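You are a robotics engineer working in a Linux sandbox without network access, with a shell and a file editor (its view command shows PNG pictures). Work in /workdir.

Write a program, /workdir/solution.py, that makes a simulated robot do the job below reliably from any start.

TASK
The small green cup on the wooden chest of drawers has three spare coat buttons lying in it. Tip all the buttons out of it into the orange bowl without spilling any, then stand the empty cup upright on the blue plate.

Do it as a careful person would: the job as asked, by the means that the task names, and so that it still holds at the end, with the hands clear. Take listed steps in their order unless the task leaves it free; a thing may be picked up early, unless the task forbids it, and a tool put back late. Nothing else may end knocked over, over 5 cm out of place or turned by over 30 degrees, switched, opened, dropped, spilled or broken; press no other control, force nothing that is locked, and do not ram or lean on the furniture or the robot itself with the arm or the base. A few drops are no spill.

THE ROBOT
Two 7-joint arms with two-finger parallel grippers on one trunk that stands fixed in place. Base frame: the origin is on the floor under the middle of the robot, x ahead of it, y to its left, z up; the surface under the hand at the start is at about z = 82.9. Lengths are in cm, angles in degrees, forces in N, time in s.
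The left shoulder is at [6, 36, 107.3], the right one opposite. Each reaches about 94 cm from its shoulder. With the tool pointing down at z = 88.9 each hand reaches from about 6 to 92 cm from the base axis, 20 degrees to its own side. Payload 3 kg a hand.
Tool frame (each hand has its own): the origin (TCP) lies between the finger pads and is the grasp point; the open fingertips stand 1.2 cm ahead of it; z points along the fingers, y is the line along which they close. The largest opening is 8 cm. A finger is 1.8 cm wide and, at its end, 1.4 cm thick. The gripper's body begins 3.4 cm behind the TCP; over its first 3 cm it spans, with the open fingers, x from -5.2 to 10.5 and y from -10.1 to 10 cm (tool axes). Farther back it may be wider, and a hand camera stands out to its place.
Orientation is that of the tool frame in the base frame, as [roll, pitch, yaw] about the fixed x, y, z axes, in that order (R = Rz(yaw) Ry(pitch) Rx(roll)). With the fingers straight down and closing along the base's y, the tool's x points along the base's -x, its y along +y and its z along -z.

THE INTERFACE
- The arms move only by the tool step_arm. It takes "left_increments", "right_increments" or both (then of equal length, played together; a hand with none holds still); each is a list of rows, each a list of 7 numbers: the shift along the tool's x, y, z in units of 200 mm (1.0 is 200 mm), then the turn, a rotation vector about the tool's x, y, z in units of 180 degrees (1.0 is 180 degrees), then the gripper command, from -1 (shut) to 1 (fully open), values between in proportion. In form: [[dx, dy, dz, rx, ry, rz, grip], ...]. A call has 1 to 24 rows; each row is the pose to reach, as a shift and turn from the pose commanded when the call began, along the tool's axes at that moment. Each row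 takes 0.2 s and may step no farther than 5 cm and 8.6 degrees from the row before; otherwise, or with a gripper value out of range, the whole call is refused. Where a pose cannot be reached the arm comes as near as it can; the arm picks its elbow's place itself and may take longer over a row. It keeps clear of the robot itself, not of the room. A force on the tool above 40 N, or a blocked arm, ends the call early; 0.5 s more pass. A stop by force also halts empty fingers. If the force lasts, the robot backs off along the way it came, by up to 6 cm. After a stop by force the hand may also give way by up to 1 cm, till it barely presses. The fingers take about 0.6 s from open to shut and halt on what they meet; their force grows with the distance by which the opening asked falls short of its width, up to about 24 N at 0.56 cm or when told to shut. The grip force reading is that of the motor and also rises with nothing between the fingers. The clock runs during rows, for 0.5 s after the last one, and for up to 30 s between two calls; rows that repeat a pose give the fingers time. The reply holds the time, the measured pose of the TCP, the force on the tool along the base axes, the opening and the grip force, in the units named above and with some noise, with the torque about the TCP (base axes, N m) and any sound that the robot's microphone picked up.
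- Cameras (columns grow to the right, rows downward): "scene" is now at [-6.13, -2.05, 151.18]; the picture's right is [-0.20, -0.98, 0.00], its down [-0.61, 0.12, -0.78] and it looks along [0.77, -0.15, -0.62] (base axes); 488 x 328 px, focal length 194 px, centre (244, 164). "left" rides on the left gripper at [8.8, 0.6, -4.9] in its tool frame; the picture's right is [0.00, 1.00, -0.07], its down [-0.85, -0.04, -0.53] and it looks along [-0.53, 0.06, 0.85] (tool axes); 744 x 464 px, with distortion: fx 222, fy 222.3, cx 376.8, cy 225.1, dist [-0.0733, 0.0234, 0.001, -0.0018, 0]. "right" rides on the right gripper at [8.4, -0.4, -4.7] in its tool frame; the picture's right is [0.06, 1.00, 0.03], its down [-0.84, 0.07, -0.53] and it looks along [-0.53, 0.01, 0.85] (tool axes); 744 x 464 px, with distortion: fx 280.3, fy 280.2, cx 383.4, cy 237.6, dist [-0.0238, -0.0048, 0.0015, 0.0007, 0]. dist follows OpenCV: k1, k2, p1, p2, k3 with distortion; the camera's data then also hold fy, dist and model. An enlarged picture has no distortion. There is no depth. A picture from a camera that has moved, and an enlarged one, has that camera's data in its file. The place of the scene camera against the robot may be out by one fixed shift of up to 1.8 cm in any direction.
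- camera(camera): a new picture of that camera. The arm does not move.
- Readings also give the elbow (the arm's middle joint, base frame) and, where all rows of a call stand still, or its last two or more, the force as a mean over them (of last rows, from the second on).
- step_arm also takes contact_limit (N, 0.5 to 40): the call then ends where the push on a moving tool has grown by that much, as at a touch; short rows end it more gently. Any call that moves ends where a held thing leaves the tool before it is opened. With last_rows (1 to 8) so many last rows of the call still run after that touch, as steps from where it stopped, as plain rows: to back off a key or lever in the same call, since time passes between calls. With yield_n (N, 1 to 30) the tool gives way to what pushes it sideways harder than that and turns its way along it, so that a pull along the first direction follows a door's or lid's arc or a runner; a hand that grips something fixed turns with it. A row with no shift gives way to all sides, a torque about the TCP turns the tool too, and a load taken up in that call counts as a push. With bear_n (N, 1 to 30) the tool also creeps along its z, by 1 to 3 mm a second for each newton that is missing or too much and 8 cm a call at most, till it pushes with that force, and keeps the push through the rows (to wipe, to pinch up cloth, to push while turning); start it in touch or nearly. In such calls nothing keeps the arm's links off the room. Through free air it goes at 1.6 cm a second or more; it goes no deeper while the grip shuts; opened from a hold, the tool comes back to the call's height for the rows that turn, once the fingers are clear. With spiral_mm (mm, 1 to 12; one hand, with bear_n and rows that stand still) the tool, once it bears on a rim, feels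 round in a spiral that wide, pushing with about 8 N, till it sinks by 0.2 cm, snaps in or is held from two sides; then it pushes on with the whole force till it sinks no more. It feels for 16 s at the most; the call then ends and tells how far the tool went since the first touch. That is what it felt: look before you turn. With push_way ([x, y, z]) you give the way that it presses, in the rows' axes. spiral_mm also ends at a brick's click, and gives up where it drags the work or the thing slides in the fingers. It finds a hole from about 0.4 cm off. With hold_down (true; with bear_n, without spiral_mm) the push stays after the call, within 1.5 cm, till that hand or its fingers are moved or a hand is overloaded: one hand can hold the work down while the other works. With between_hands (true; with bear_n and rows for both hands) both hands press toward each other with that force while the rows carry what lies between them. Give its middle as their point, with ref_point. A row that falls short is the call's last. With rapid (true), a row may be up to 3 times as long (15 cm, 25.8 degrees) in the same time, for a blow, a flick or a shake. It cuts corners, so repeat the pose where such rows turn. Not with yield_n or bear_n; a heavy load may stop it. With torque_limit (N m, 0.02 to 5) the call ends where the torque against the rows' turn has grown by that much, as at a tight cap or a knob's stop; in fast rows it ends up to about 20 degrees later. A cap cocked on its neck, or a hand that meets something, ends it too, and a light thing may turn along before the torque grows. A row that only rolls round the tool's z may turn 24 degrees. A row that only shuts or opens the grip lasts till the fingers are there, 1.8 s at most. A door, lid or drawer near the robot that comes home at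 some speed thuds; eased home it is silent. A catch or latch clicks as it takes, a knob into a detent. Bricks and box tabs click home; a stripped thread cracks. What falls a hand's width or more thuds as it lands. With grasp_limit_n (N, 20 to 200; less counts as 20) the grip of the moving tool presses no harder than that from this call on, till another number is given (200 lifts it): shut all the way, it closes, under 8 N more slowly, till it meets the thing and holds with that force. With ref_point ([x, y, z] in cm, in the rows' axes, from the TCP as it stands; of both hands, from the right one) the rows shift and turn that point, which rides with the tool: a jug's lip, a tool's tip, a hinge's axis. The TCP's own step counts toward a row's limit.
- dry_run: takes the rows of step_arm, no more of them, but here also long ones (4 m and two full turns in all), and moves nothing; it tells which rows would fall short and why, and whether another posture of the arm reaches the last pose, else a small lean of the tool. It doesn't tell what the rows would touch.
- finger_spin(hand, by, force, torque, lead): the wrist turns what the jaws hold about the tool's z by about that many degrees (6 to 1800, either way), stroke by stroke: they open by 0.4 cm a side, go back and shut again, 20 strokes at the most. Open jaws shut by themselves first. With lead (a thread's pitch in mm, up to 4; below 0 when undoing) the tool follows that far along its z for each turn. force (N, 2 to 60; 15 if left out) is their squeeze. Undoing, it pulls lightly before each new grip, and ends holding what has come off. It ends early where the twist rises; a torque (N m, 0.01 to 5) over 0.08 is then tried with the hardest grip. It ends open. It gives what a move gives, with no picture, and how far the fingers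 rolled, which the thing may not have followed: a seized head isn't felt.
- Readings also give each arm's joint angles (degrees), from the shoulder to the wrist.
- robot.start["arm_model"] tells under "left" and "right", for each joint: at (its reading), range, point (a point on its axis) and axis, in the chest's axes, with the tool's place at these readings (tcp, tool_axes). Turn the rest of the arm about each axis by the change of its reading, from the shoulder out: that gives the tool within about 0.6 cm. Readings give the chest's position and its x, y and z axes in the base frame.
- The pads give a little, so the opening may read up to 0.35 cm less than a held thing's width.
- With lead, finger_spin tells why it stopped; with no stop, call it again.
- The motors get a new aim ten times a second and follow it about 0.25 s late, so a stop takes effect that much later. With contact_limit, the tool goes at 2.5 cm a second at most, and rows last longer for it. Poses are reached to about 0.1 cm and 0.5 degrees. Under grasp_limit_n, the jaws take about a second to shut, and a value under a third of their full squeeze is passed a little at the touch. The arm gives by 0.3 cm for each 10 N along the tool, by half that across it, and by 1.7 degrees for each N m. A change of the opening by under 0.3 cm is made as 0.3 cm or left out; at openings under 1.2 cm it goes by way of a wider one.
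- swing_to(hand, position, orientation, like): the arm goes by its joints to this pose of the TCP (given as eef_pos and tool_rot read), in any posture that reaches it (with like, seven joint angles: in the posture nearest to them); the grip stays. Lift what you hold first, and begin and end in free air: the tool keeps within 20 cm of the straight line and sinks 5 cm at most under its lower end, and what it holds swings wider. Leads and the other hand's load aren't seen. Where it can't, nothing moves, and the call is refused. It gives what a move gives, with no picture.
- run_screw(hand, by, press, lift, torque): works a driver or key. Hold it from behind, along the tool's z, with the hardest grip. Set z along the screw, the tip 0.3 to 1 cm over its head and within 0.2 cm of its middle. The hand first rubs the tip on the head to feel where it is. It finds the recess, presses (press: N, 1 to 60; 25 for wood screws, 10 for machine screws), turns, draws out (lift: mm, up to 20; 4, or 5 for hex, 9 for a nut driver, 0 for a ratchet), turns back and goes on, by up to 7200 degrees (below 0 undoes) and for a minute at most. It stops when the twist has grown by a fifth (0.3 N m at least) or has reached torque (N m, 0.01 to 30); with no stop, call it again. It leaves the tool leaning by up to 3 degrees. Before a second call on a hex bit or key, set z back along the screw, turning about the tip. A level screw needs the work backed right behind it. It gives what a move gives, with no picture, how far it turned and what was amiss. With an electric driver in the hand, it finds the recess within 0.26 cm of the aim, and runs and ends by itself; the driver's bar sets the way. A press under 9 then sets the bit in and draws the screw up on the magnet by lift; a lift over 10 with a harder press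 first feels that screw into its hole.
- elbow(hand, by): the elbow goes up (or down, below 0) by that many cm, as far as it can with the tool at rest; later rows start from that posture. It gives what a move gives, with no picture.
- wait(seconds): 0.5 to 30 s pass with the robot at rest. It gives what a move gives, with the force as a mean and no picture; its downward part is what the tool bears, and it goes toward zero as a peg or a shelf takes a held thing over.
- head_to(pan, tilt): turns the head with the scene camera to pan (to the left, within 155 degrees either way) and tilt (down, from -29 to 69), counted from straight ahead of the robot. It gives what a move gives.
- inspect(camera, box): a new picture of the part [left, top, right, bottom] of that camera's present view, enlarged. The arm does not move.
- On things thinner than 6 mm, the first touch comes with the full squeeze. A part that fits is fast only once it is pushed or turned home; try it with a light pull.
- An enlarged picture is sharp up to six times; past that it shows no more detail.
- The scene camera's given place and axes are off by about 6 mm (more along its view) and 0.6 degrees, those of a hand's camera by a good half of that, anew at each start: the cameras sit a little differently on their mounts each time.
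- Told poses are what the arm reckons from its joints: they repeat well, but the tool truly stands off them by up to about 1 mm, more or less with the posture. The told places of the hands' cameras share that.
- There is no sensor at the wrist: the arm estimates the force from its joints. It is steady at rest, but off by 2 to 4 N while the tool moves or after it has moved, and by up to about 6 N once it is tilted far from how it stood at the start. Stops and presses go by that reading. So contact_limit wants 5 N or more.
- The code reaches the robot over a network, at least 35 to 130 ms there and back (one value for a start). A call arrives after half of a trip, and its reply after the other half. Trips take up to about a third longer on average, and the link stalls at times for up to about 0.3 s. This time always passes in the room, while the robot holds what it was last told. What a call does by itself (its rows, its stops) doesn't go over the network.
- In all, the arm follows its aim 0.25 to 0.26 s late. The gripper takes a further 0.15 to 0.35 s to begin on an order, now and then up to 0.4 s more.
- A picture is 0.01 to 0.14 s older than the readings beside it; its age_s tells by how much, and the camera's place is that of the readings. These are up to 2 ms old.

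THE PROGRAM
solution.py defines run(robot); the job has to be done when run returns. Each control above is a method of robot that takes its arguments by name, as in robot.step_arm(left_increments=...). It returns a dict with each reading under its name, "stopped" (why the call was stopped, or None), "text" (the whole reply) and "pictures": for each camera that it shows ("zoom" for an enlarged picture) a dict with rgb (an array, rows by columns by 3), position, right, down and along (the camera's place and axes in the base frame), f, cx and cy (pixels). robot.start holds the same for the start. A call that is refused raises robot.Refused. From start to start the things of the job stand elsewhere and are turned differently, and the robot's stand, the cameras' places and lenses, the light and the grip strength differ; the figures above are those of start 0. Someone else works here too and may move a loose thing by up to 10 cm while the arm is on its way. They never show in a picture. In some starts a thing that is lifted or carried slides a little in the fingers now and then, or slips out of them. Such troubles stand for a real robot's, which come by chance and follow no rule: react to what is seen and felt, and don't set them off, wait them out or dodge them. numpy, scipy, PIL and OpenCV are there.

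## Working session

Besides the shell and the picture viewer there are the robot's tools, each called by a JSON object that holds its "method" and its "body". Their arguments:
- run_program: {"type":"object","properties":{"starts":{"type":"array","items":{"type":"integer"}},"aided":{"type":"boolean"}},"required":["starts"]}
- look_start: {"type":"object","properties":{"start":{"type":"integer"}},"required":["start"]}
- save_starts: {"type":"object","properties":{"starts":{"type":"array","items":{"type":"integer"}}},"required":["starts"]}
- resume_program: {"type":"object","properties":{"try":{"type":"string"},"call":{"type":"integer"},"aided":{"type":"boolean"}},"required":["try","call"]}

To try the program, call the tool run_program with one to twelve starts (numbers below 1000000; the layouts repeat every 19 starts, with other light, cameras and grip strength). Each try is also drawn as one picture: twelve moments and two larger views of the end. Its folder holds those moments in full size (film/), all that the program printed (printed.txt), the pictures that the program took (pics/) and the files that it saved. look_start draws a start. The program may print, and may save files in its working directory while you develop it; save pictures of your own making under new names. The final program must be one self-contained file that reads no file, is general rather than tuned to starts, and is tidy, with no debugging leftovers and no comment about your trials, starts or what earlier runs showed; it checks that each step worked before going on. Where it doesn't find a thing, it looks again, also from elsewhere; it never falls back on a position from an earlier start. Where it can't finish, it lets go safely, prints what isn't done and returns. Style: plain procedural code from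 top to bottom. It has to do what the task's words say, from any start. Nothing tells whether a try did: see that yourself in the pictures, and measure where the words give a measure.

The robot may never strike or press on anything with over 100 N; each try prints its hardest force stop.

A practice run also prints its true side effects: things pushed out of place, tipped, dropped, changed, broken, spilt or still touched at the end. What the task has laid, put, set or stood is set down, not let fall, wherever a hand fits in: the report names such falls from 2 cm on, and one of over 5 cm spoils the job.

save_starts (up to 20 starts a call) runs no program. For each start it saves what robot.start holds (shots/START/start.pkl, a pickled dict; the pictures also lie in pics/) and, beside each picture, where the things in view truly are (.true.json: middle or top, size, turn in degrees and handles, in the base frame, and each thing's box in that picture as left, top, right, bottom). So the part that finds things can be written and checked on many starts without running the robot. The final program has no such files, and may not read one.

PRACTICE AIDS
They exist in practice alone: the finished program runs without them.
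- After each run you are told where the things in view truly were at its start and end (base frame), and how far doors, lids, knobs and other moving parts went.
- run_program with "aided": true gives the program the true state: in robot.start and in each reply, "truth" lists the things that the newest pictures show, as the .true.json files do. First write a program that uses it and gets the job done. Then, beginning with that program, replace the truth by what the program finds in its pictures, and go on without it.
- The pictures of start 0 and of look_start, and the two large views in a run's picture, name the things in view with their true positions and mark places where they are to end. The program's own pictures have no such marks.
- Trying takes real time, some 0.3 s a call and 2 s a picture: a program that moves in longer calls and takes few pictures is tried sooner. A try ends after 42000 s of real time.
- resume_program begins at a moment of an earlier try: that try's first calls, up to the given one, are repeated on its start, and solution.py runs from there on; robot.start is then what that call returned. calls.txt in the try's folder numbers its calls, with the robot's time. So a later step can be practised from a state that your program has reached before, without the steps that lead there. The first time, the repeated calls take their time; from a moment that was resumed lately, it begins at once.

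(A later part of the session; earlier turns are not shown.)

```bash
cd /workdir; python3 -c "
import json,pickle
for i in range(5,20):
    T={}
    for c in ['scene','left','right']:
        for t in json.load(open(f'shots/{i}/pics/000_{c}.true.json'))['things']: T[t['name']]=t
    s=pickle.load(open(f'shots/{i}/start.pkl','rb'))
    print('==',i,s['left_eef_pos'],s['right_eef_pos'],s['head pan, tilt'])
    for n,t in T.items():
        if 'size' not in t: print('   ',t); continue
        if n in('earphone case','travel adapter','phone charger plug'): continue
        print('   ',n,t['centre'],t['size'],t['yaw'],t['foot_top_z'])
"
```

```text
== 5 [53.46, 16.29, 116.46] [60.09, -33.65, 123.31] [-9.6, 49.0]
    cup [68.3, 13.2, 85.3] [10.1, 6.2, 6.5] -3.0 [82.0, 88.5]
    muesli bowl [54.2, -5.1, 85.1] [14.0, 13.3, 6.1] 130.0 [82.0, 88.1]
    coat button [66.4, 13.3, 83.9] [2.4, 2.4, 0.5] -23.0 [83.6, 84.1]
    side plate [87.2, -12.0, 83.1] [19.0, 19.0, 2.2] -126.0 [82.0, 84.2]
    cordless phone [65.7, 25.7, 95.7] [5.1, 4.2, 23.5] -46.0 [84.0, 107.5]
    hand cream bottle [42.9, 7.8, 86.7] [3.5, 3.5, 9.3] -126.0 [82.0, 91.3]
    phone charger [66.3, 26.2, 90.0] [10.0, 9.5, 16.0] -46.0 [82.0, 98.0]
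    {'name': 'phone charger cord', 'centre': [77.3, 20.8, 84.2], 'corners': [[79.6, 18.9, 83.3], [79.9, 20.2, 88.2], [71.6, 24.0, 82.8], [71.6, 24.0, 82.8]], 'top_z': 89.5, 'box': [601, 192, 651, 245]}
== 6 [55.41, 7.99, 123.7] [48.43, -34.1, 123.77] [-13.4, 44.1]
    cup [81.6, 7.0, 86.4] [10.1, 6.2, 6.5] 22.0 [83.1, 89.6]
    muesli bowl [62.4, -23.1, 86.2] [14.0, 13.3, 6.1] 170.0 [83.1, 89.2]
    side plate [86.7, -30.0, 84.2] [19.0, 19.0, 2.2] -51.0 [83.1, 85.3]
== 7 [62.56, 24.75, 126.32] [56.91, -14.21, 127.19] [14.0, 43.9]
    cup [76.8, 28.2, 86.0] [10.1, 6.2, 6.5] -101.0 [82.7, 89.2]
    muesli bowl [67.4, 3.2, 85.8] [14.0, 13.3, 6.1] -168.0 [82.7, 88.8]
    coat button [77.1, 30.0, 84.6] [2.4, 2.4, 0.5] -121.0 [84.3, 84.8]
    side plate [81.1, -17.7, 83.8] [19.0, 19.0, 2.2] -99.0 [82.7, 84.9]
    hand cream bottle [74.1, 39.9, 87.6] [3.6, 3.6, 9.7] -169.0 [82.7, 92.4]
== 8 [61.06, 27.1, 117.03] [56.21, -16.23, 117.14] [-12.4, 41.0]
    cup [79.0, 19.9, 84.8] [10.1, 6.2, 6.5] -173.0 [81.6, 88.1]
    muesli bowl [64.2, 8.2, 84.6] [14.0, 13.3, 6.1] -159.0 [81.6, 87.7]
    side plate [85.3, -19.3, 82.7] [19.0, 19.0, 2.2] -92.0 [81.6, 83.8]
    hand cream bottle [69.9, 27.3, 86.6] [3.3, 3.3, 9.9] -160.0 [81.6, 91.5]
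    cordless phone [93.7, 27.1, 95.0] [5.2, 4.3, 22.8] -88.0 [83.6, 106.4]
== 9 [48.57, 29.76, 127.13] [66.91, -19.71, 120.15] [4.0, 35.0]
    cup [90.5, 22.1, 86.4] [10.1, 6.2, 6.5] -38.0 [83.2, 89.7]
    muesli bowl [63.1, 16.2, 86.2] [14.0, 13.3, 6.1] 40.0 [83.2, 89.3]
    side plate [69.3, -11.3, 84.3] [19.0, 19.0, 2.2] 89.0 [83.2, 85.4]
    hall table lamp [93.9, -43.3, 115.7] [30.0, 28.5, 65.1] -173.0 [83.2, 148.3]
== 10 [52.69, 24.6, 118.26] [57.68, -28.29, 125.18] [3.3, 40.9]
    cup [73.0, 17.3, 86.4] [10.1, 6.2, 6.5] -128.0 [83.2, 89.7]
    muesli bowl [61.5, 0.3, 86.2] [14.0, 13.3, 6.1] -128.0 [83.2, 89.3]
    side plate [78.0, -23.9, 84.3] [19.0, 19.0, 2.2] 96.0 [83.2, 85.4]
    hand cream bottle [67.0, 25.2, 88.2] [3.1, 3.1, 10.0] -174.0 [83.2, 93.1]
== 11 [55.74, 13.87, 126.72] [57.37, -24.86, 122.63] [-7.1, 28.6]
    cup [69.0, 14.8, 85.4] [10.1, 6.2, 6.5] 79.0 [82.2, 88.7]
    muesli bowl [92.7, -3.9, 85.2] [14.0, 13.3, 6.1] -40.0 [82.2, 88.3]
    coat button [68.6, 13.0, 84.0] [2.4, 2.4, 0.5] 59.0 [83.8, 84.3]
    side plate [70.6, -30.3, 83.3] [19.0, 19.0, 2.2] -45.0 [82.2, 84.3]
    hand cream bottle [71.3, 25.0, 87.4] [3.3, 3.3, 10.6] -133.0 [82.2, 92.7]
== 12 [60.55, 16.85, 124.16] [52.7, -35.11, 124.82] [-20.8, 33.5]
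    cup [75.9, 4.2, 85.3] [10.1, 6.2, 6.5] 106.0 [82.0, 88.5]
    muesli bowl [91.6, -17.2, 85.1] [14.0, 13.3, 6.1] 174.0 [82.0, 88.1]
    coat button [76.5, 2.4, 83.9] [2.4, 2.4, 0.5] 86.0 [83.6, 84.1]
    side plate [61.8, -24.7, 83.1] [19.0, 19.0, 2.2] 81.0 [82.0, 84.2]
    hand cream bottle [75.6, 18.8, 87.2] [3.6, 3.6, 10.4] 120.0 [82.0, 92.4]
    hall table lamp [74.4, -64.4, 114.6] [30.0, 28.5, 65.1] -164.0 [82.0, 147.1]
== 13 [62.57, 30.16, 123.12] [62.62, -24.08, 124.35] [-8.4, 46.8]
    cup [81.0, 31.7, 85.5] [10.1, 6.2, 6.5] -34.0 [82.3, 88.8]
    muesli bowl [70.7, 3.3, 85.3] [14.0, 13.3, 6.1] 138.0 [82.3, 88.4]
    coat button [79.4, 32.8, 84.1] [2.4, 2.4, 0.5] -54.0 [83.9, 84.4]
    side plate [84.2, -18.2, 83.4] [19.0, 19.0, 2.2] -154.0 [82.3, 84.4]
    hand cream bottle [62.6, 31.9, 87.0] [3.3, 3.3, 9.6] 132.0 [82.3, 91.8]
    cordless phone [93.4, 27.8, 96.9] [4.5, 3.8, 25.3] -88.0 [84.3, 109.6]
== 14 [54.89, 17.95, 125.52] [47.77, -25.91, 121.06] [-4.3, 41.6]
    cup [68.4, 16.4, 85.0] [10.1, 6.2, 6.5] 80.0 [81.7, 88.3]
    muesli bowl [87.6, -5.5, 84.8] [14.0, 13.3, 6.1] -130.0 [81.7, 87.9]
    coat button [68.0, 14.6, 83.6] [2.4, 2.4, 0.5] 60.0 [83.3, 83.8]
    side plate [70.1, -22.6, 82.8] [19.0, 19.0, 2.2] -162.0 [81.7, 83.9]
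== 15 [59.26, 28.41, 125.53] [50.02, -23.83, 124.78] [-11.6, 36.9]
    cup [81.2, 19.5, 85.5] [10.1, 6.2, 6.5] 20.0 [82.3, 88.8]
    muesli bowl [77.8, 6.0, 85.3] [14.0, 13.3, 6.1] -180.0 [82.3, 88.4]
    coat button [79.5, 18.8, 84.1] [2.4, 2.4, 0.5] 0.0 [83.9, 84.4]
    side plate [89.6, -20.0, 83.4] [19.0, 19.0, 2.2] 42.0 [82.3, 84.5]
    hand cream bottle [75.4, 35.1, 87.7] [3.2, 3.2, 10.8] 151.0 [82.3, 93.1]
== 16 [58.03, 32.52, 126.71] [60.06, -22.17, 119.59] [-3.9, 34.1]
    cup [85.9, 36.0, 85.2] [10.1, 6.2, 6.5] 117.0 [82.0, 88.5]
    muesli bowl [78.1, 11.1, 85.0] [14.0, 13.3, 6.1] -131.0 [82.0, 88.1]
    side plate [87.0, -24.6, 83.1] [19.0, 19.0, 2.2] -21.0 [82.0, 84.1]
    hand cream bottle [74.5, 27.4, 86.9] [3.5, 3.5, 10.0] 140.0 [82.0, 91.9]
== 17 [54.63, 25.23, 123.79] [60.41, -17.28, 119.28] [0.7, 49.1]
    cup [72.6, 30.3, 85.1] [10.1, 6.2, 6.5] 168.0 [81.8, 88.3]
    muesli bowl [72.5, 7.3, 84.9] [14.0, 13.3, 6.1] 62.0 [81.8, 87.9]
    coat button [74.4, 29.9, 83.7] [2.4, 2.4, 0.5] 148.0 [83.4, 83.9]
    side plate [72.9, -15.9, 82.9] [19.0, 19.0, 2.2] -147.0 [81.8, 84.0]
    hand cream bottle [75.4, 37.9, 87.1] [3.5, 3.5, 10.6] 141.0 [81.8, 92.4]
== 18 [53.05, 17.55, 122.6] [48.9, -24.82, 127.53] [0.2, 41.0]
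    cup [75.0, 19.6, 86.0] [10.1, 6.2, 6.5] 103.0 [82.8, 89.3]
    muesli bowl [84.2, 3.1, 85.8] [14.0, 13.3, 6.1] -160.0 [82.8, 88.9]
    side plate [77.4, -22.8, 83.9] [19.0, 19.0, 2.2] 107.0 [82.8, 85.0]
    hand cream bottle [66.2, 30.0, 87.9] [3.6, 3.6, 10.2] 161.0 [82.8, 93.0]
== 19 [47.09, 11.77, 126.48] [51.73, -28.14, 125.19] [-16.7, 45.0]
    cup [75.7, 4.4, 86.2] [10.1, 6.2, 6.5] -82.0 [82.9, 89.4]
    muesli bowl [88.8, -9.0, 86.0] [14.0, 13.3, 6.1] -175.0 [82.9, 89.0]
    side plate [65.9, -26.2, 84.0] [19.0, 19.0, 2.2] -33.0 [82.9, 85.1]
```

{"method": "look_start", "body": {"start": 2}}

```text
time: 0.0
left_eef_pos: [54.18, -0.35, 122.35]
left_tool_rot: [-180.0, 0.1, -179.9]
left_wrist_force: [0.0, 0.0, 0.0]
left_ft_torque: [0.0, 0.0, 0.0]
left_width: 7.99
left_grasp_force: 0.1
left_joint angles: [31.6, 8.2, 6.0, 85.8, -0.9, 86.0, 37.7]
left_elbow: [16.3, 28.69, 137.39]
right_eef_pos: [36.74, -52.44, 120.1]
right_tool_rot: [-179.9, 0.1, 180.0]
right_wrist_force: [0.0, 0.0, 0.0]
right_ft_torque: [0.0, 0.0, 0.0]
right_width: 7.99
right_grasp_force: 0.0
right_joint angles: [-23.7, -38.4, -3.2, 135.2, -2.1, 83.0, -26.0]
right_elbow: [-6.19, -31.1, 137.2]
chest position: [0.0, -0.01, 107.31]
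chest axes: [[1.0, -0.0001, 0.0], [0.0001, 1.0, 0.0], [0.0, 0.0, 1.0]]
head pan, tilt: [-43.4, 37.1]
pictures: runs/002_start2/pics/000_scene.png, runs/002_start2/pics/000_right.png, runs/002_start2/pics/000_left.png
```

View /workdir/runs/002_start2/pics/000_left.png

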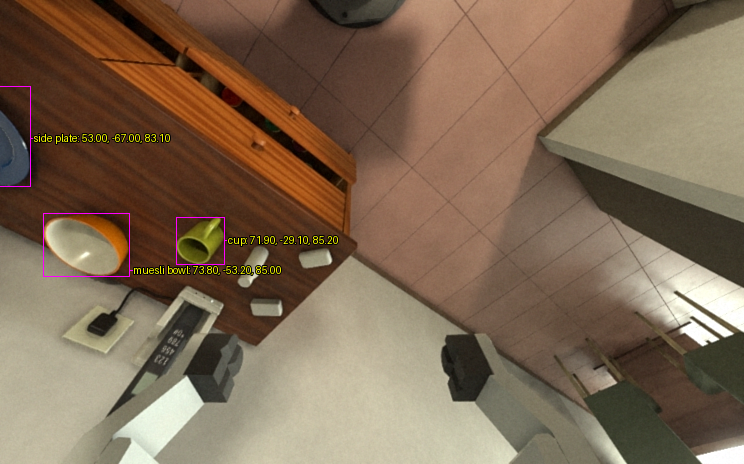

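View /workdir/runs/002_start2/pics/000_scene.png

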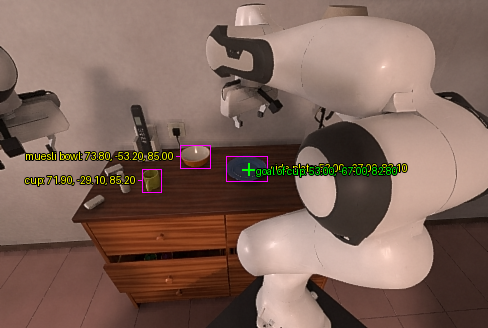

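```bash
cd /workdir; mkdir -p dev; cat > dev/head.py <<'E'
import numpy as np, pickle, time
from scipy.spatial.transform import Rotation as Rot
S={}
def pose(hand):
    r=S['r']; return np.array(r[hand+'_eef_pos']), Rot.from_euler('xyz',r[hand+'_tool_rot'],degrees=True).as_matrix()
def go(robot,hand,p,R,grip=1,step=3.,turn=7.,**kw):
    while True:
        p0,R0=pose(hand)
        d=R0.T@(np.array(p)-p0); w=Rot.from_matrix(R0.T@R).as_rotvec(degrees=True)
        n=int(max(1,np.ceil(np.linalg.norm(d)/step),np.ceil(np.linalg.norm(w)/turn)))
        rows=[[*(d*k/n/20),*(w*k/n/180),grip] for k in range(1,min(n,24)+1)]
        S['r']=r=robot.step_arm(**{hand+'_increments':[[float(x) for x in a] for a in rows]},**kw)
        if n<=24 or r['stopped']: return r
def frame(z,x):
    z=np.array(z,float);z/=np.linalg.norm(z);x=np.array(x,float);x-=z*(x@z);x/=np.linalg.norm(x)
    return np.stack([x,np.cross(z,x),z],1)
def proj(c,P):
    d=np.array(P)-c['position'];z=d@c['along'];return c['cx']+c['f']*(d@c['right'])/z,c['cy']+c['f']*(d@c['down'])/z
E
cat dev/head.py > solution.py; cat >> solution.py <<'E'
def run(robot):
    S['r']=robot.start; out={}
    print(robot.start['truth'])
    sc=robot.start['pictures']['scene']
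    r=robot.inspect(camera='scene',box=[110,10,380,215]); print(r['text'],r.keys(),{k:(v if k!='rgb' else v.shape) for k,v in r['pictures']['zoom'].items()}); out['all']=r
    p=np.array([55,10,112.]); v=p-sc['position']; v/=np.linalg.norm(v)
    side=np.cross([0,0,1],v); side/=np.linalg.norm(side); dn=np.cross(side,v); dn*=-np.sign(dn[2])
    for name,R in [('x',frame(dn,-v)),('y',frame(dn,side)),('y2',frame(dn,-side))]:
        if name=='y2': go(robot,'left',p,frame(dn,-v))
        r=go(robot,'left',p,R); print(r['text'],r.keys(),list(r['pictures']))
        u,w=proj(sc,p-R[:,2]*12)
        out[name]=robot.inspect(camera='scene',box=[int(u-75),int(w-65),int(u+75),int(w+50)])
    D=frame([0,0,-1],[-1,0,0])
    go(robot,'left',p,D)
    r=robot.dry_run(left_increments=[[-1,0,0,0,0,0,1],[-1.5,0,0,0,0,0,1],[-2,0,0,0,0,0,1]]); print(r)
    r=robot.dry_run(left_increments=[[-1,0,0,0,0,0,1]]); print(r)
    R=frame([.53,0,-.85],[-1,0,0])
    r=go(robot,'left',[80,10,112],R); print(r['text'])
    out['top']=r=robot.camera(camera='left'); c=r['pictures']['left']; print(r['text'])
    u,w=proj(c,[75.5,6,86]); out['cupz']=robot.inspect(camera='left',box=[int(u-62),int(w-50),int(u+62),int(w+50)])
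    r=go(robot,'right',[84,-15,112],R); print(r['text'])
    out['topr']=r=robot.camera(camera='right')
    r=go(robot,'left',[60,10,112],D)
    r=go(robot,'right',[60,-30,118],D)
    r=go(robot,'left',[58,2,92],frame([0.1,0,-1],[-1,0,0])); print(r['text'])
    out['low']=r=robot.camera(camera='left'); c=r['pictures']['left']
    u,w=proj(c,[80,-3,86]); out['lowz']=robot.inspect(camera='left',box=[int(u-150),int(min(w-80,300)),int(u+150),int(min(464,w+80))])
    u,w=proj(sc,[80,-3,86]); out['scz']=robot.inspect(camera='scene',box=[int(u-40),int(w-27),int(u+40),int(w+27)])
    pickle.dump(out,open('explore.pkl','wb'))
E
```

```text
(no output)
```

{"method": "run_program", "body": {"starts": [0], "aided": true}}

```text
start 0: the program crashed; ended at 19 s after 14 calls; force stops 0; side effects: none; picture: runs/003_start0/film.png
truly, at the start (base frame, cm): cup middle [75.7, 4.4, 86.2], turned -82.0 degrees; muesli bowl middle [88.8, -9.0, 86.0], turned -175.0 degrees; side plate middle [65.9, -26.2, 84.0], turned -33.0 degrees; hall table lamp middle [85.2, -55.0, 115.4], turned -149.0 degrees; hand cream bottle middle [70.3, 21.8, 88.2], turned 121.0 degrees; earphone case middle [66.1, 30.7, 84.0], turned 153.0 degrees
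truly, at the end (base frame, cm): cup middle [75.7, 4.4, 86.2], turned -82.0 degrees; muesli bowl middle [88.8, -9.0, 86.0], turned -175.0 degrees; coat button middle [75.5, 6.3, 84.7], turned -102.0 degrees; side plate middle [65.9, -26.2, 84.0], turned -33.0 degrees; cordless phone middle [98.4, 18.8, 96.6], turned -95.0 degrees; hand cream bottle middle [70.3, 21.8, 88.2], turned 121.0 degrees; phone charger plug middle [104.5, 4.2, 93.4], turned -95.0 degrees; phone charger middle [99.1, 18.7, 90.9], turned -95.0 degrees; phone charger cord middle [102.3, 6.8, 85.0]; hall table lamp middle [85.2, -55.0, 115.4], turned -149.0 degrees; travel adapter middle [89.7, 32.0, 83.9], turned 177.0 degrees; earphone case middle [66.1, 30.7, 84.0], turned 153.0 degrees
pped': None, 'text': 'every row is in reach', 'every row is in reach': '', 'truth': [{'name': 'cup', 'centre': [75.7, 4.4, 86.2], 'size': [10.1, 6.2, 6.5], 'yaw': -82.0, 'tilt': 0, 'foot_top_z': [82.9, 89.4], 'handles': [[76.3, 0.1, 86.6]]}, {'name': 'muesli bowl', 'centre': [88.8, -9.0, 86.0], 'size': [14.0, 13.3, 6.1], 'yaw': -175.0, 'tilt': 0, 'foot_top_z': [82.9, 89.0]}, {'name': 'side plate', 'centre': [65.9, -26.2, 84.0], 'size': [19.0, 19.0, 2.2], 'yaw': -33.0, 'tilt': 0, 'foot_top_z': [82.9, 85.1]}, {'name': 'hand cream bottle', 'centre': [70.3, 21.8, 88.2], 'size': [3.6, 3.6, 10.6], 'yaw': 121.0, 'tilt': 0, 'foot_top_z': [82.9, 93.5]}, {'name': 'hall table lamp', 'centre': [85.2, -55.0, 115.4], 'size': [30.0, 28.5, 65.1], 'yaw': -149.0, 'tilt': 0, 'foot_top_z': [82.9, 148.0]}, {'name': 'earphone case', 'centre': [66.1, 30.7, 84.0], 'size': [7.3, 4.2, 2.2], 'yaw': 153.0, 'tilt': 0, 'foot_top_z': [82.9, 85.0]}], 'pictures': {}}
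time: 18.4
left_eef_pos: [79.91, 10.04, 111.97]
left_tool_rot: [-179.9, 31.8, 180.0]
left_wrist_force: [-0.2, 0.3, 1.6]
left_ft_torque: [-0.12, 0.15, -0.01]
left_width: 8.0
left_grasp_force: 0.0
left_joint angles: [33.6, 27.8, -16.1, 84.4, -5.7, 39.0, 24.8]
left_elbow: [25.4, 25.82, 131.49]
right_eef_pos: [57.41, -37.22, 119.48]
right_tool_rot: [180.0, 0.0, -180.0]
right_wrist_force: [0.0, 1.0, -3.3]
right_ft_torque: [0.13, 0.01, -0.05]
right_width: 8.0
right_grasp_force: 0.0
right_joint angles: [-0.8, -8.7, -0.5, 110.3, -0.1, 78.4, -1.3]
right_elbow: [9.4, -36.1, 139.8]
left joints allow a turn about the tool's z of: [250.0, -120.0]
chest position: [-0.0, 0.0, 107.29]
chest axes: [[1.0, 0.0, 0.0002], [0.0, 1.0, 0.0001], [-0.0002, -0.0001, 1.0]]
head pan, tilt: [-11.3, 38.4]
taken
Traceback (most recent call last):
  File "solution.py", line 38, in run
    u,w=proj(c,[75.5,6,86]); out['cupz']=robot.inspect(camera='left',box=[int(u-62),int(w-50),int(u+62),int(w+50)])
                                         ~~~~~~~~~~~~~^^^^^^^^^^^^^^^^^^^^^^^^^^^^^^^^^^^^^^^^^^^^^^^^^^^^^^^^^^^^^
Refused: -101 is not a number from 0 to 464
```

```bash
cd /workdir; cat runs/003_start0/calls.txt | cut -c1-200; ls runs/003_start0/ runs/003_start0/pics; grep -v "^right_\|^chest\|^head" runs/003_start0/printed.txt | cut -c1-700 | sed -n 2,60p
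python3 - <<'E'
s=open('solution.py').read()
s=s.replace("R=frame([.53,0,-.85],[-1,0,0])\n","R=frame([.53,0,-.85],[1,0,0])\n    e=Rot.from_matrix(R).as_euler('xyz',degrees=True).tolist()\n    S['r']=robot.swing_to(hand='left',position=[66,15,116],orientation=e);print(S['r']['text'])\n    S['r']=robot.swing_to(hand='right',position=[64,-25,116],orientation=e);print(S['r']['text'])\n")
s=s.replace("[80,10,112]","[71,7,104]").replace("    r=go(robot,'right',[84,-15,112],R)","    r=go(robot,'left',[60,25,112],R)\n    r=go(robot,'right',[76,-15,112],R)")
s=s.replace("    r=go(robot,'left',[60,10,112],D)\n    r=go(robot,'right',[60,-30,118],D)\n","    r=go(robot,'right',[60,-35,118],R)\n    r=go(robot,'left',[60,2,108],R)\n").replace("[58,2,92],frame([0.1,0,-1],[-1,0,0])","[62,2,92],frame([1,0,0],[0,0,1])").replace("int(min(w-80,300))","int(max(0,w-80))")
open('solution.py','w').write(s)
E
```

```text
1 0.1 s inspect
2 1.7 s step_arm
3 1.9 s inspect
4 5.1 s step_arm
5 5.2 s inspect
6 8.5 s step_arm
7 12.0 s step_arm
8 12.1 s inspect
9 15.8 s step_arm
10 15.9 s dry_run
11 16.0 s dry_run
12 18.4 s step_arm
13 18.6 s camera
runs/003_start0/:
calls.txt
film
film.png
pics
printed.txt
solution.py

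runs/003_start0/pics:
000_left.json
000_left.png
000_right.json
000_right.png
000_scene.json
000_scene.png
001_zoom.json
001_zoom.png
003_zoom.json
003_zoom.png
006_zoom.json
006_zoom.png
010_zoom.json
010_zoom.png
016_left.json
016_left.png
1.60 times; it has an f, cx and cy of its own dict_keys(['stopped', 'text', '1.60 times; it has an f, cx and cy of its own', 'truth', 'pictures']) {'position': array([ -6.13,  -2.05, 151.18]), 'right': array([-0.1953, -0.9807,  0.    ]), 'down': array([-0.6096,  0.1214, -0.7833]), 'along': array([ 0.7682, -0.153 , -0.6216]), 'f': 311.0, 'cx': 242.4, 'cy': 246.4, 'age_s': 0.026, 'rgb': (328, 488, 3)}
time: 1.7
left_eef_pos: [54.96, 9.98, 112.12]
left_tool_rot: [-179.9, -31.9, -168.8]
left_wrist_force: [0.5, 1.0, 0.1]
left_ft_torque: [0.0, 0.16, 0.0]
left_width: 8.0
left_grasp_force: 0.1
left_joint angles: [16.2, 17.3, 6.0, 87.1, 15.7, 102.5, 33.3]
left_elbow: [22.29, 30.4, 135.0]
left joints allow a turn about the tool's z of: [250.0, -90.0]
time: 5.1
left_eef_pos: [55.06, 10.01, 111.87]
left_tool_rot: [-147.5, 0.0, 100.9]
left_wrist_force: [1.6, 0.7, -2.1]
left_ft_torque: [-0.12, 0.28, -0.09]
left_width: 8.0
left_grasp_force: 0.0
left_joint angles: [8.1, 18.3, 15.5, 86.8, 13.5, 102.4, -55.2]
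left_elbow: [23.0, 31.3, 134.8]
left joints allow a turn about the tool's z of: [160.0, -180.0]
time: 12.0
left_eef_pos: [54.97, 10.01, 111.98]
left_tool_rot: [147.5, -0.1, -78.8]
left_wrist_force: [0.5, 1.0, -0.5]
left_ft_torque: [-0.18, 0.23, 0.04]
left_width: 8.0
left_grasp_force: 0.1
left_joint angles: [36.9, 18.4, -18.8, 86.5, 21.5, 104.8, 118.7]
left_elbow: [21.49, 27.68, 134.81]
left joints allow a turn about the tool's z of: [330.0, 0.0]
{'stopped': None, 'text': 'left hand would fall short: row 2, 3 (row 2: the arm is stretched; short by 7.5 cm and 0.0 degrees; no clear posture reaches the last pose from here)', 'left hand would fall short': 'row 2, 3 (row 2: the arm is stretched; short by 7.5 cm and 0.0 degrees; no clear posture reaches the last pose from here)', 'truth': [{'name': 'cup', 'centre': [75.7, 4.4, 86.2], 'size': [10.1, 6.2, 6.5], 'yaw': -82.0, 'tilt': 0, 'foot_top_z': [82.9, 89.4], 'handles': [[76.3, 0.1, 86.6]]}, {'name': 'muesli bowl', 'centre': [88.8, -9.0, 86.0], 'size': [14.0, 13.3, 6.1], 'yaw': -175.0, 'tilt': 0, 'foot_top_z': [82.9, 89.0]}, {'name': 'side plate', 'centre': [65.9, -26.2, 84.0], 'size': [
{'stopped': None, 'text': 'every row is in reach', 'every row is in reach': '', 'truth': [{'name': 'cup', 'centre': [75.7, 4.4, 86.2], 'size': [10.1, 6.2, 6.5], 'yaw': -82.0, 'tilt': 0, 'foot_top_z': [82.9, 89.4], 'handles': [[76.3, 0.1, 86.6]]}, {'name': 'muesli bowl', 'centre': [88.8, -9.0, 86.0], 'size': [14.0, 13.3, 6.1], 'yaw': -175.0, 'tilt': 0, 'foot_top_z': [82.9, 89.0]}, {'name': 'side plate', 'centre': [65.9, -26.2, 84.0], 'size': [19.0, 19.0, 2.2], 'yaw': -33.0, 'tilt': 0, 'foot_top_z': [82.9, 85.1]}, {'name': 'hand cream bottle', 'centre': [70.3, 21.8, 88.2], 'size': [3.6, 3.6, 10.6], 'yaw': 121.0, 'tilt': 0, 'foot_top_z': [82.9,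 93.5]}, {'name': 'hall table lamp', 'centre': [85.
time: 18.4
left_eef_pos: [79.91, 10.04, 111.97]
left_tool_rot: [-179.9, 31.8, 180.0]
left_wrist_force: [-0.2, 0.3, 1.6]
left_ft_torque: [-0.12, 0.15, -0.01]
left_width: 8.0
left_grasp_force: 0.0
left_joint angles: [33.6, 27.8, -16.1, 84.4, -5.7, 39.0, 24.8]
left_elbow: [25.4, 25.82, 131.49]
left joints allow a turn about the tool's z of: [250.0, -120.0]
taken
Traceback (most recent call last):
  File "solution.py", line 38, in run
    u,w=proj(c,[75.5,6,86]); out['cupz']=robot.inspect(camera='left',box=[int(u-62),int(w-50),int(u+62),int(w+50)])
                                         ~~~~~~~~~~~~~^^^^^^^^^^^^^^^^^^^^^^^^^^^^^^^^^^^^^^^^^^^^^^^^^^^^^^^^^^^^^
Refused: -101 is not a number from 0 to 464
```

{"method": "run_program", "body": {"starts": [0], "aided": true}}

```text
start 0: the program ran to its end; ended at 39 s after 25 calls; force stops 0; side effects: none; picture: runs/004_start0/film.png
truly, at the start (base frame, cm): cup middle [75.7, 4.4, 86.2], turned -82.0 degrees; muesli bowl middle [88.8, -9.0, 86.0], turned -175.0 degrees; side plate middle [65.9, -26.2, 84.0], turned -33.0 degrees; hall table lamp middle [85.2, -55.0, 115.4], turned -149.0 degrees; hand cream bottle middle [70.3, 21.8, 88.2], turned 121.0 degrees; earphone case middle [66.1, 30.7, 84.0], turned 153.0 degrees
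truly, at the end (base frame, cm): cup middle [75.7, 4.4, 86.2], turned -82.0 degrees; muesli bowl middle [88.8, -9.0, 86.0], turned -175.0 degrees; side plate middle [65.9, -26.2, 84.0], turned -33.0 degrees; hand cream bottle middle [70.3, 21.8, 88.2], turned 121.0 degrees; top left pine drawer middle [73.0, 10.5, 65.2], slid to 0.0 (shut 0.0, open 31.4); earphone case middle [66.1, 30.7, 84.0], turned 153.0 degrees; hall table lamp middle [85.2, -55.0, 115.4], turned -149.0 degrees; cordless phone middle [98.4, 18.8, 96.6], turned -95.0 degrees; phone charger cord middle [102.3, 6.8, 85.0]; travel adapter middle [89.7, 32.0, 83.9], turned 177.0 degrees; phone charger plug middle [104.5, 4.2, 93.4], turned -95.0 degrees; phone charger middle [99.1, 18.7, 90.9], turned -95.0 degrees
truly, parts that move: top left pine drawer slides from 0 (shut) to 314 (open) mm: 0 at the start, 0 to 0 on the way, 0 at the end
7.29]
chest axes: [[1.0, 0.0001, 0.0], [-0.0001, 1.0, 0.0], [0.0, 0.0, 1.0]]
head pan, tilt: [-11.3, 38.4]
time: 26.8
left_eef_pos: [70.99, 6.96, 104.04]
left_tool_rot: [-180.0, -31.9, 0.1]
left_wrist_force: [-0.7, 1.3, 2.1]
left_ft_torque: [-0.23, 0.02, -0.02]
left_width: 8.0
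left_grasp_force: 0.1
left_joint angles: [33.3, 19.2, -9.2, 107.6, -23.6, 26.2, -135.8]
left_elbow: [21.79, 27.21, 134.51]
right_eef_pos: [63.98, -24.99, 116.02]
right_tool_rot: [179.9, -32.0, -0.1]
right_wrist_force: [0.6, 0.3, -1.0]
right_ft_torque: [-0.03, -0.09, -0.08]
right_width: 8.0
right_grasp_force: 0.0
right_joint angles: [79.8, -21.5, -63.2, 124.7, -42.8, 39.9, -139.5]
right_elbow: [11.8, -45.29, 138.09]
left joints allow a turn about the tool's z of: [80.0, -300.0]
chest position: [-0.0, 0.02, 107.29]
chest axes: [[1.0, 0.0, 0.0002], [0.0, 1.0, -0.0001], [-0.0002, 0.0001, 1.0]]
head pan, tilt: [-11.3, 38.4]
taken
time: 31.3
left_eef_pos: [60.03, 25.05, 111.93]
left_tool_rot: [-180.0, -31.9, 0.1]
left_wrist_force: [-0.1, -0.8, 1.6]
left_ft_torque: [-0.05, -0.05, 0.22]
left_width: 8.0
left_grasp_force: 0.0
left_joint angles: [25.7, -13.9, -13.9, 137.4, -21.4, 26.1, -151.9]
left_elbow: [7.02, 37.68, 139.9]
right_eef_pos: [75.96, -14.98, 111.99]
right_tool_rot: [179.9, -31.6, 0.0]
right_wrist_force: [1.2, 0.1, -1.2]
right_ft_torque: [-0.07, 0.28, -0.1]
right_width: 8.0
right_grasp_force: 0.0
right_joint angles: [148.6, -29.3, -120.7, 96.2, -51.0, 45.7, -132.4]
right_elbow: [26.0, -39.9, 132.8]
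right joints allow a turn about the tool's z of: [250.0, -80.0]
chest position: [0.01, 0.0, 107.29]
chest axes: [[1.0, 0.0001, 0.0001], [-0.0001, 1.0, 0.0001], [-0.0001, -0.0001, 1.0]]
head pan, tilt: [-11.3, 38.4]
time: 38.7
left_eef_pos: [62.06, 1.99, 91.98]
left_tool_rot: [24.7, -89.6, 155.1]
left_wrist_force: [0.5, -1.3, 3.1]
left_ft_torque: [0.0, 0.24, 0.28]
left_width: 8.0
left_grasp_force: 0.1
left_joint angles: [48.6, 29.5, -7.3, 123.9, -134.0, 68.5, -16.1]
left_elbow: [21.82, 19.69, 130.81]
right_eef_pos: [59.98, -34.99, 117.84]
right_tool_rot: [-179.6, -32.4, -0.2]
right_wrist_force: [1.1, 1.0, -1.3]
right_ft_torque: [-0.03, 0.08, -0.29]
right_width: 8.0
right_grasp_force: 0.0
right_joint angles: [63.0, -35.0, -54.4, 131.8, -47.0, 43.8, -146.7]
right_elbow: [5.51, -51.7, 135.9]
left joints allow a turn about the tool's z of: [200.0, -140.0]
chest position: [-0.0, 0.01, 107.29]
chest axes: [[1.0, 0.0, 0.0002], [0.0, 1.0, 0.0], [-0.0002, 0.0, 1.0]]
head pan, tilt: [-11.3, 38.4]
```

```bash
cd /workdir; ls runs/004_start0; cat > dev/v1.py <<'E'
import pickle,numpy as np,cv2,sys
sys.path.insert(0,'dev')
from head import *
o=pickle.load(open('runs/004_start0/explore.pkl','rb'))
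ims=[]
for n in ['x','y','y2']:
    c=o[n]['pictures']['zoom']; im=cv2.resize(c['rgb'],None,fx=2,fy=2,interpolation=cv2.INTER_CUBIC)
    p=np.array([55,10,112.]); v=p-c['position']; v/=np.linalg.norm(v)
    side=np.cross([0,0,1],v); side/=np.linalg.norm(side); dn=np.cross(side,v); dn*=-np.sign(dn[2])
    for a in range(-15,16,5):
        for b in range(0,31,5):
            u,w=proj(c,p+a*side-b*dn); cv2.circle(im,(int(u*2),int(w*2)),2,(255,0,0) if (a or b) else (0,255,0),-1)
    ims.append(im)
ims.append(cv2.resize(o['scz']['pictures']['zoom']['rgb'],None,fx=2,fy=2))
cv2.imwrite('pics/a.png',np.vstack([np.hstack(ims[:2]),np.hstack(ims[2:])])[...,::-1])
g=lambda n:list(o[n]['pictures'].values())[0]['rgb']
print([g(n).shape for n in ['top','cupz','topr','low','lowz']])
cv2.imwrite('pics/b.png',np.vstack([np.hstack([g('top'),g('cupz')]),np.hstack([g('topr'),g('lowz')])])[...,::-1])
E
python3 dev/v1.py
```

```text
calls.txt
explore.pkl
film
film.png
pics
printed.txt
solution.py
[(464, 744, 3), (462, 744, 3), (464, 744, 3), (464, 744, 3), (462, 744, 3)]Traceback (most recent call last):
  File "/workdir/dev/v1.py", line 18, in <module>
    cv2.imwrite('pics/b.png',np.vstack([np.hstack([g('top'),g('cupz')]),np.hstack([g('topr'),g('lowz')])])[...,::-1])
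                                        ~~~~~~~~~^^^^^^^^^^^^^^^^^^^^^^
    return _nx.concatenate(arrs, 1, dtype=dtype, casting=casting)
           ~~~~~~~~~~~~~~~^^^^^^^^^^^^^^^^^^^^^^^^^^^^^^^^^^^^^^^
ValueError: all the input array dimensions except for the concatenation axis must match exactly, but along dimension 0, the array at index 0 has size 464 and the array at index 1 has size 462
```

View /workdir/pics/a.png

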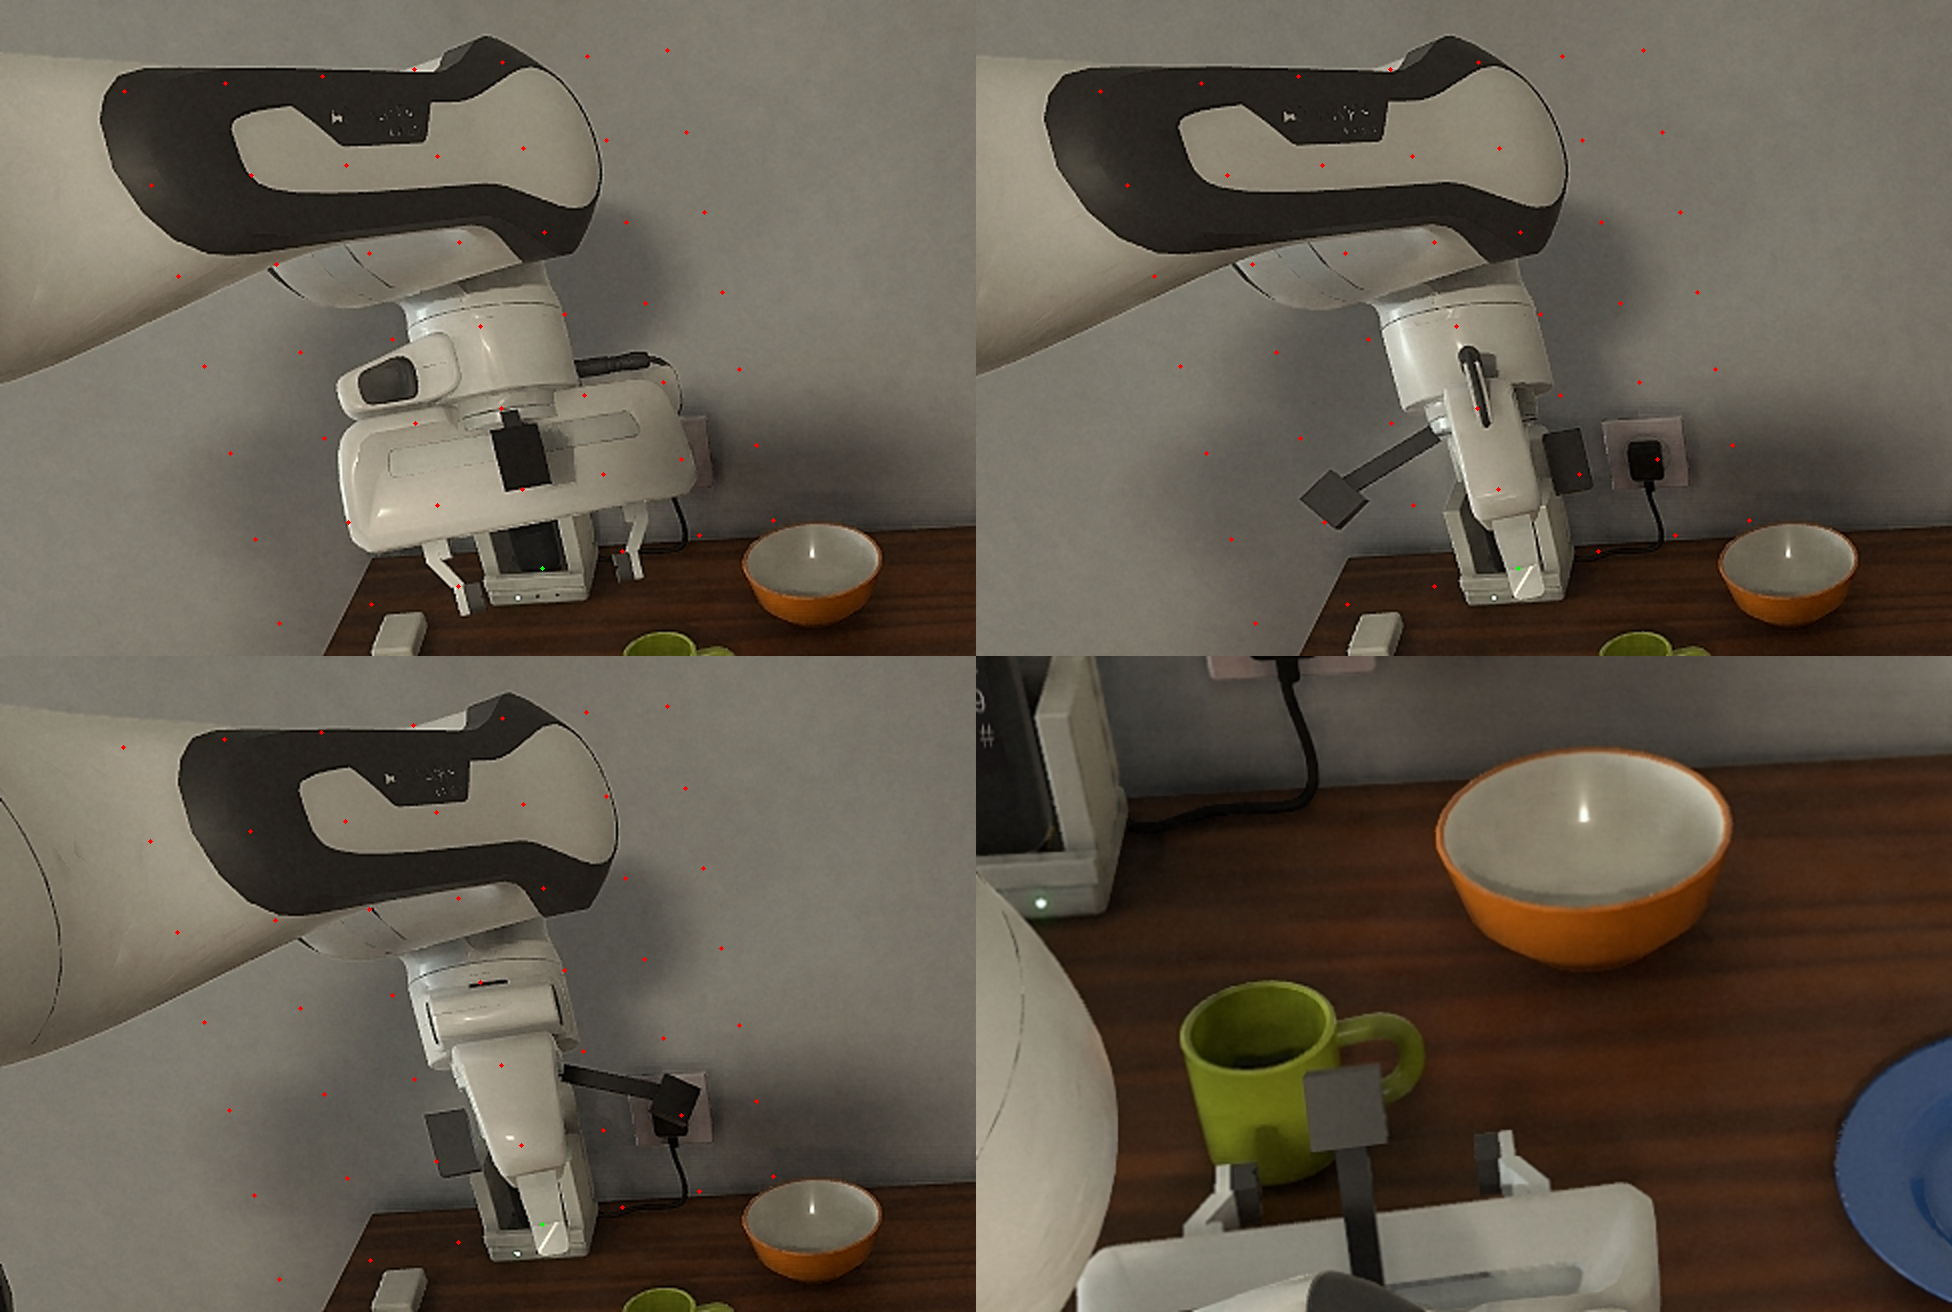

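View /workdir/pics/b.png

```text
The path /workdir/pics/b.png does not exist. Please provide a valid path.
```

```bash
cd /workdir; sed -i "s/\[0\]\['rgb'\]$/[0]['rgb'][:462]/" dev/v1.py; python3 dev/v1.py; grep -n "joint angles\|^time" runs/004_start0/printed.txt | cut -c1-120 | tail -16
```

```text
[(462, 744, 3), (462, 744, 3), (462, 744, 3), (462, 744, 3), (462, 744, 3)]
65:head pan, tilt: [-11.3, 38.4] dict_keys(['stopped', 'text', 'time', 'left_eef_pos', 'left_tool_rot', 'left_wrist_forc
68:time: 20.9
75:left_joint angles: [31.5, -1.2, -10.8, 117.0, -19.2, 35.4, -146.3]
83:right_joint angles: [-0.8, -8.7, -0.5, 110.3, -0.1, 78.4, -1.3]
88:time: 25.0
95:left_joint angles: [31.5, -1.2, -10.8, 117.1, -19.2, 35.4, -146.3]
103:right_joint angles: [79.8, -21.5, -63.2, 124.7, -42.9, 39.9, -139.5]
108:time: 26.8
115:left_joint angles: [33.3, 19.2, -9.2, 107.6, -23.6, 26.2, -135.8]
123:right_joint angles: [79.8, -21.5, -63.2, 124.7, -42.8, 39.9, -139.5]
130:time: 31.3
137:left_joint angles: [25.7, -13.9, -13.9, 137.4, -21.4, 26.1, -151.9]
145:right_joint angles: [148.6, -29.3, -120.7, 96.2, -51.0, 45.7, -132.4]
151:time: 38.7
158:left_joint angles: [48.6, 29.5, -7.3, 123.9, -134.0, 68.5, -16.1]
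166:right_joint angles: [63.0, -35.0, -54.4, 131.8, -47.0, 43.8, -146.7]
```

View /workdir/pics/b.png

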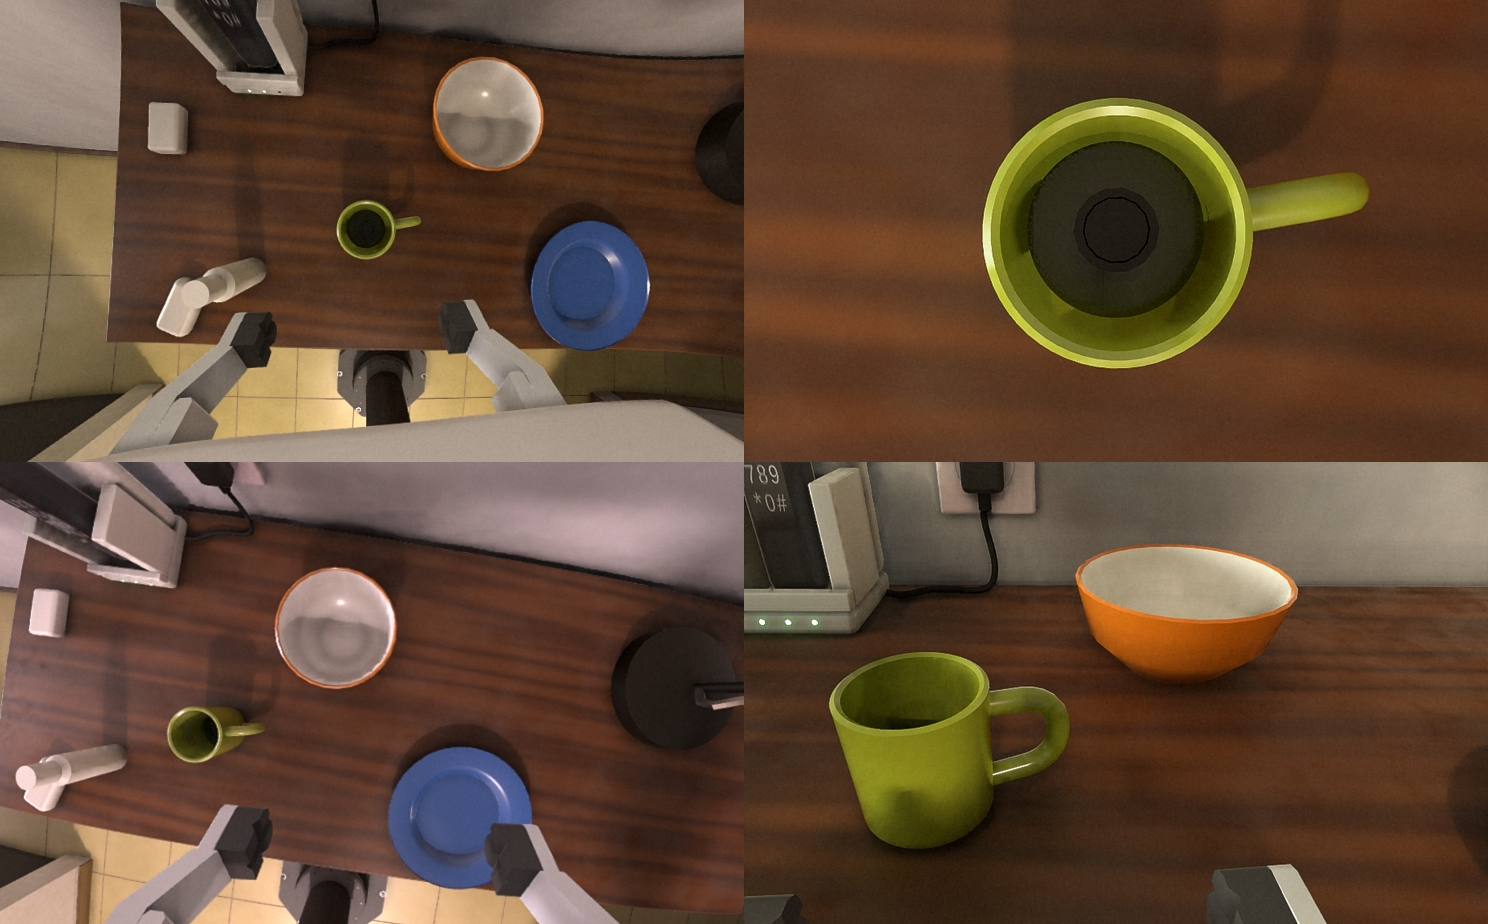

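```bash
cd /workdir; cat dev/head.py > solution.py; cat >> solution.py <<'E'
def tool(yaw,lean):
    return Rot.from_euler('yz',[180-lean,yaw],degrees=True).as_matrix()
def run(robot):
    S['r']=robot.start; out={}
    T={t['name']:t for t in robot.start['truth']}
    c=T['cup']; a=np.radians(c['yaw']); z0=c['foot_top_z'][0]
    axis=np.array([c['centre'][0]-1.95*np.cos(a),c['centre'][1]-1.95*np.sin(a),z0+5.0])
    bowl=np.array([*T['muesli bowl']['centre'][:2],z0+6.1])
    def show(tag,r): print(tag,r['time'],r['left_eef_pos'],r['left_joint angles'],r['left_wrist_force'],r['left_width'],r['left_grasp_force'],r['stopped'],[l for l in r['text'].split('\n') if not l.startswith(('left','right','chest','head','time'))])
    R=tool(c['yaw'],45); p=axis-0.5*R[:,2]
    show('hover',go(robot,'left',p+[0,0,9],R)); out['hover']=robot.camera(camera='left')
    show('down',go(robot,'left',p,R,contact_limit=8)); out['down']=robot.camera(camera='left')
    show('shut',go(robot,'left',p,R,-1)); out['shut']=robot.camera(camera='left')
    show('up',go(robot,'left',p+[0,0,10],R,-1,step=1.5)); out['up']=robot.camera(camera='left')
    go(robot,'right',bowl+[-12,-26,12],tool(70,10))
    rc=robot.camera(camera='right')['pictures']['right']; u,w=proj(rc,bowl+[0,0,2]); box=[int(u-130),int(w-81),int(u+130),int(w+81)]
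    up=R.T@[0,0,1]
    R0=tool(10,45); R1=tool(-100+180,-95)
    rv=Rot.from_matrix(R1@R0.T).as_rotvec()
    def at(t):
        Q=Rot.from_rotvec(rv*t).as_matrix()@R0; v=Q@up; tilt=np.degrees(np.arccos(v[2]))
        d=np.array([0,0,-1])+v[2]*v; d/=max(np.linalg.norm(d),1e-6); h=np.array([v[0],v[1],0]); h/=max(np.linalg.norm(h),1e-6)
        k=min(1,tilt/70)
        q=bowl-k*2.0*h-(0.5*Q[:,2]+1.5*v+k*3.1*d); q[2]=bowl[2]+8.5
        return q,Q,tilt
    for t in [0,.2,.4,.55,.62,.66,.7,.74,.78,.82,.86,.9,.94,1]:
        q,Q,tilt=at(t); r=go(robot,'left',q,Q,-1,step=2,turn=5 if t<.6 else 1.5); show('tilt %.0f'%tilt,r)
        if t>.5:
            r=out['t%.0f'%tilt]=robot.inspect(camera='right',box=box)
            print('   ',[(x['name'],(np.array(x['centre'])-bowl).round(1).tolist(),x.get('tilt')) for x in r['truth'] if 'button' in x['name'] or x['name']=='cup'])
    for t in [.7,.4,0]:
        q,Q,tilt=at(t); go(robot,'left',q,Q,-1)
    go(robot,'left',p+[0,0,10],R,-1); go(robot,'left',p+[0,0,1.5],R,-1)
    show('set',go(robot,'left',p-[0,0,1],R,-1,step=.25,contact_limit=6))
    show('open',go(robot,'left',*pose('left'),1)); go(robot,'left',p+[0,0,20],R)
    pickle.dump(out,open('explore.pkl','wb'))
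E
```

```text
(no output)
```

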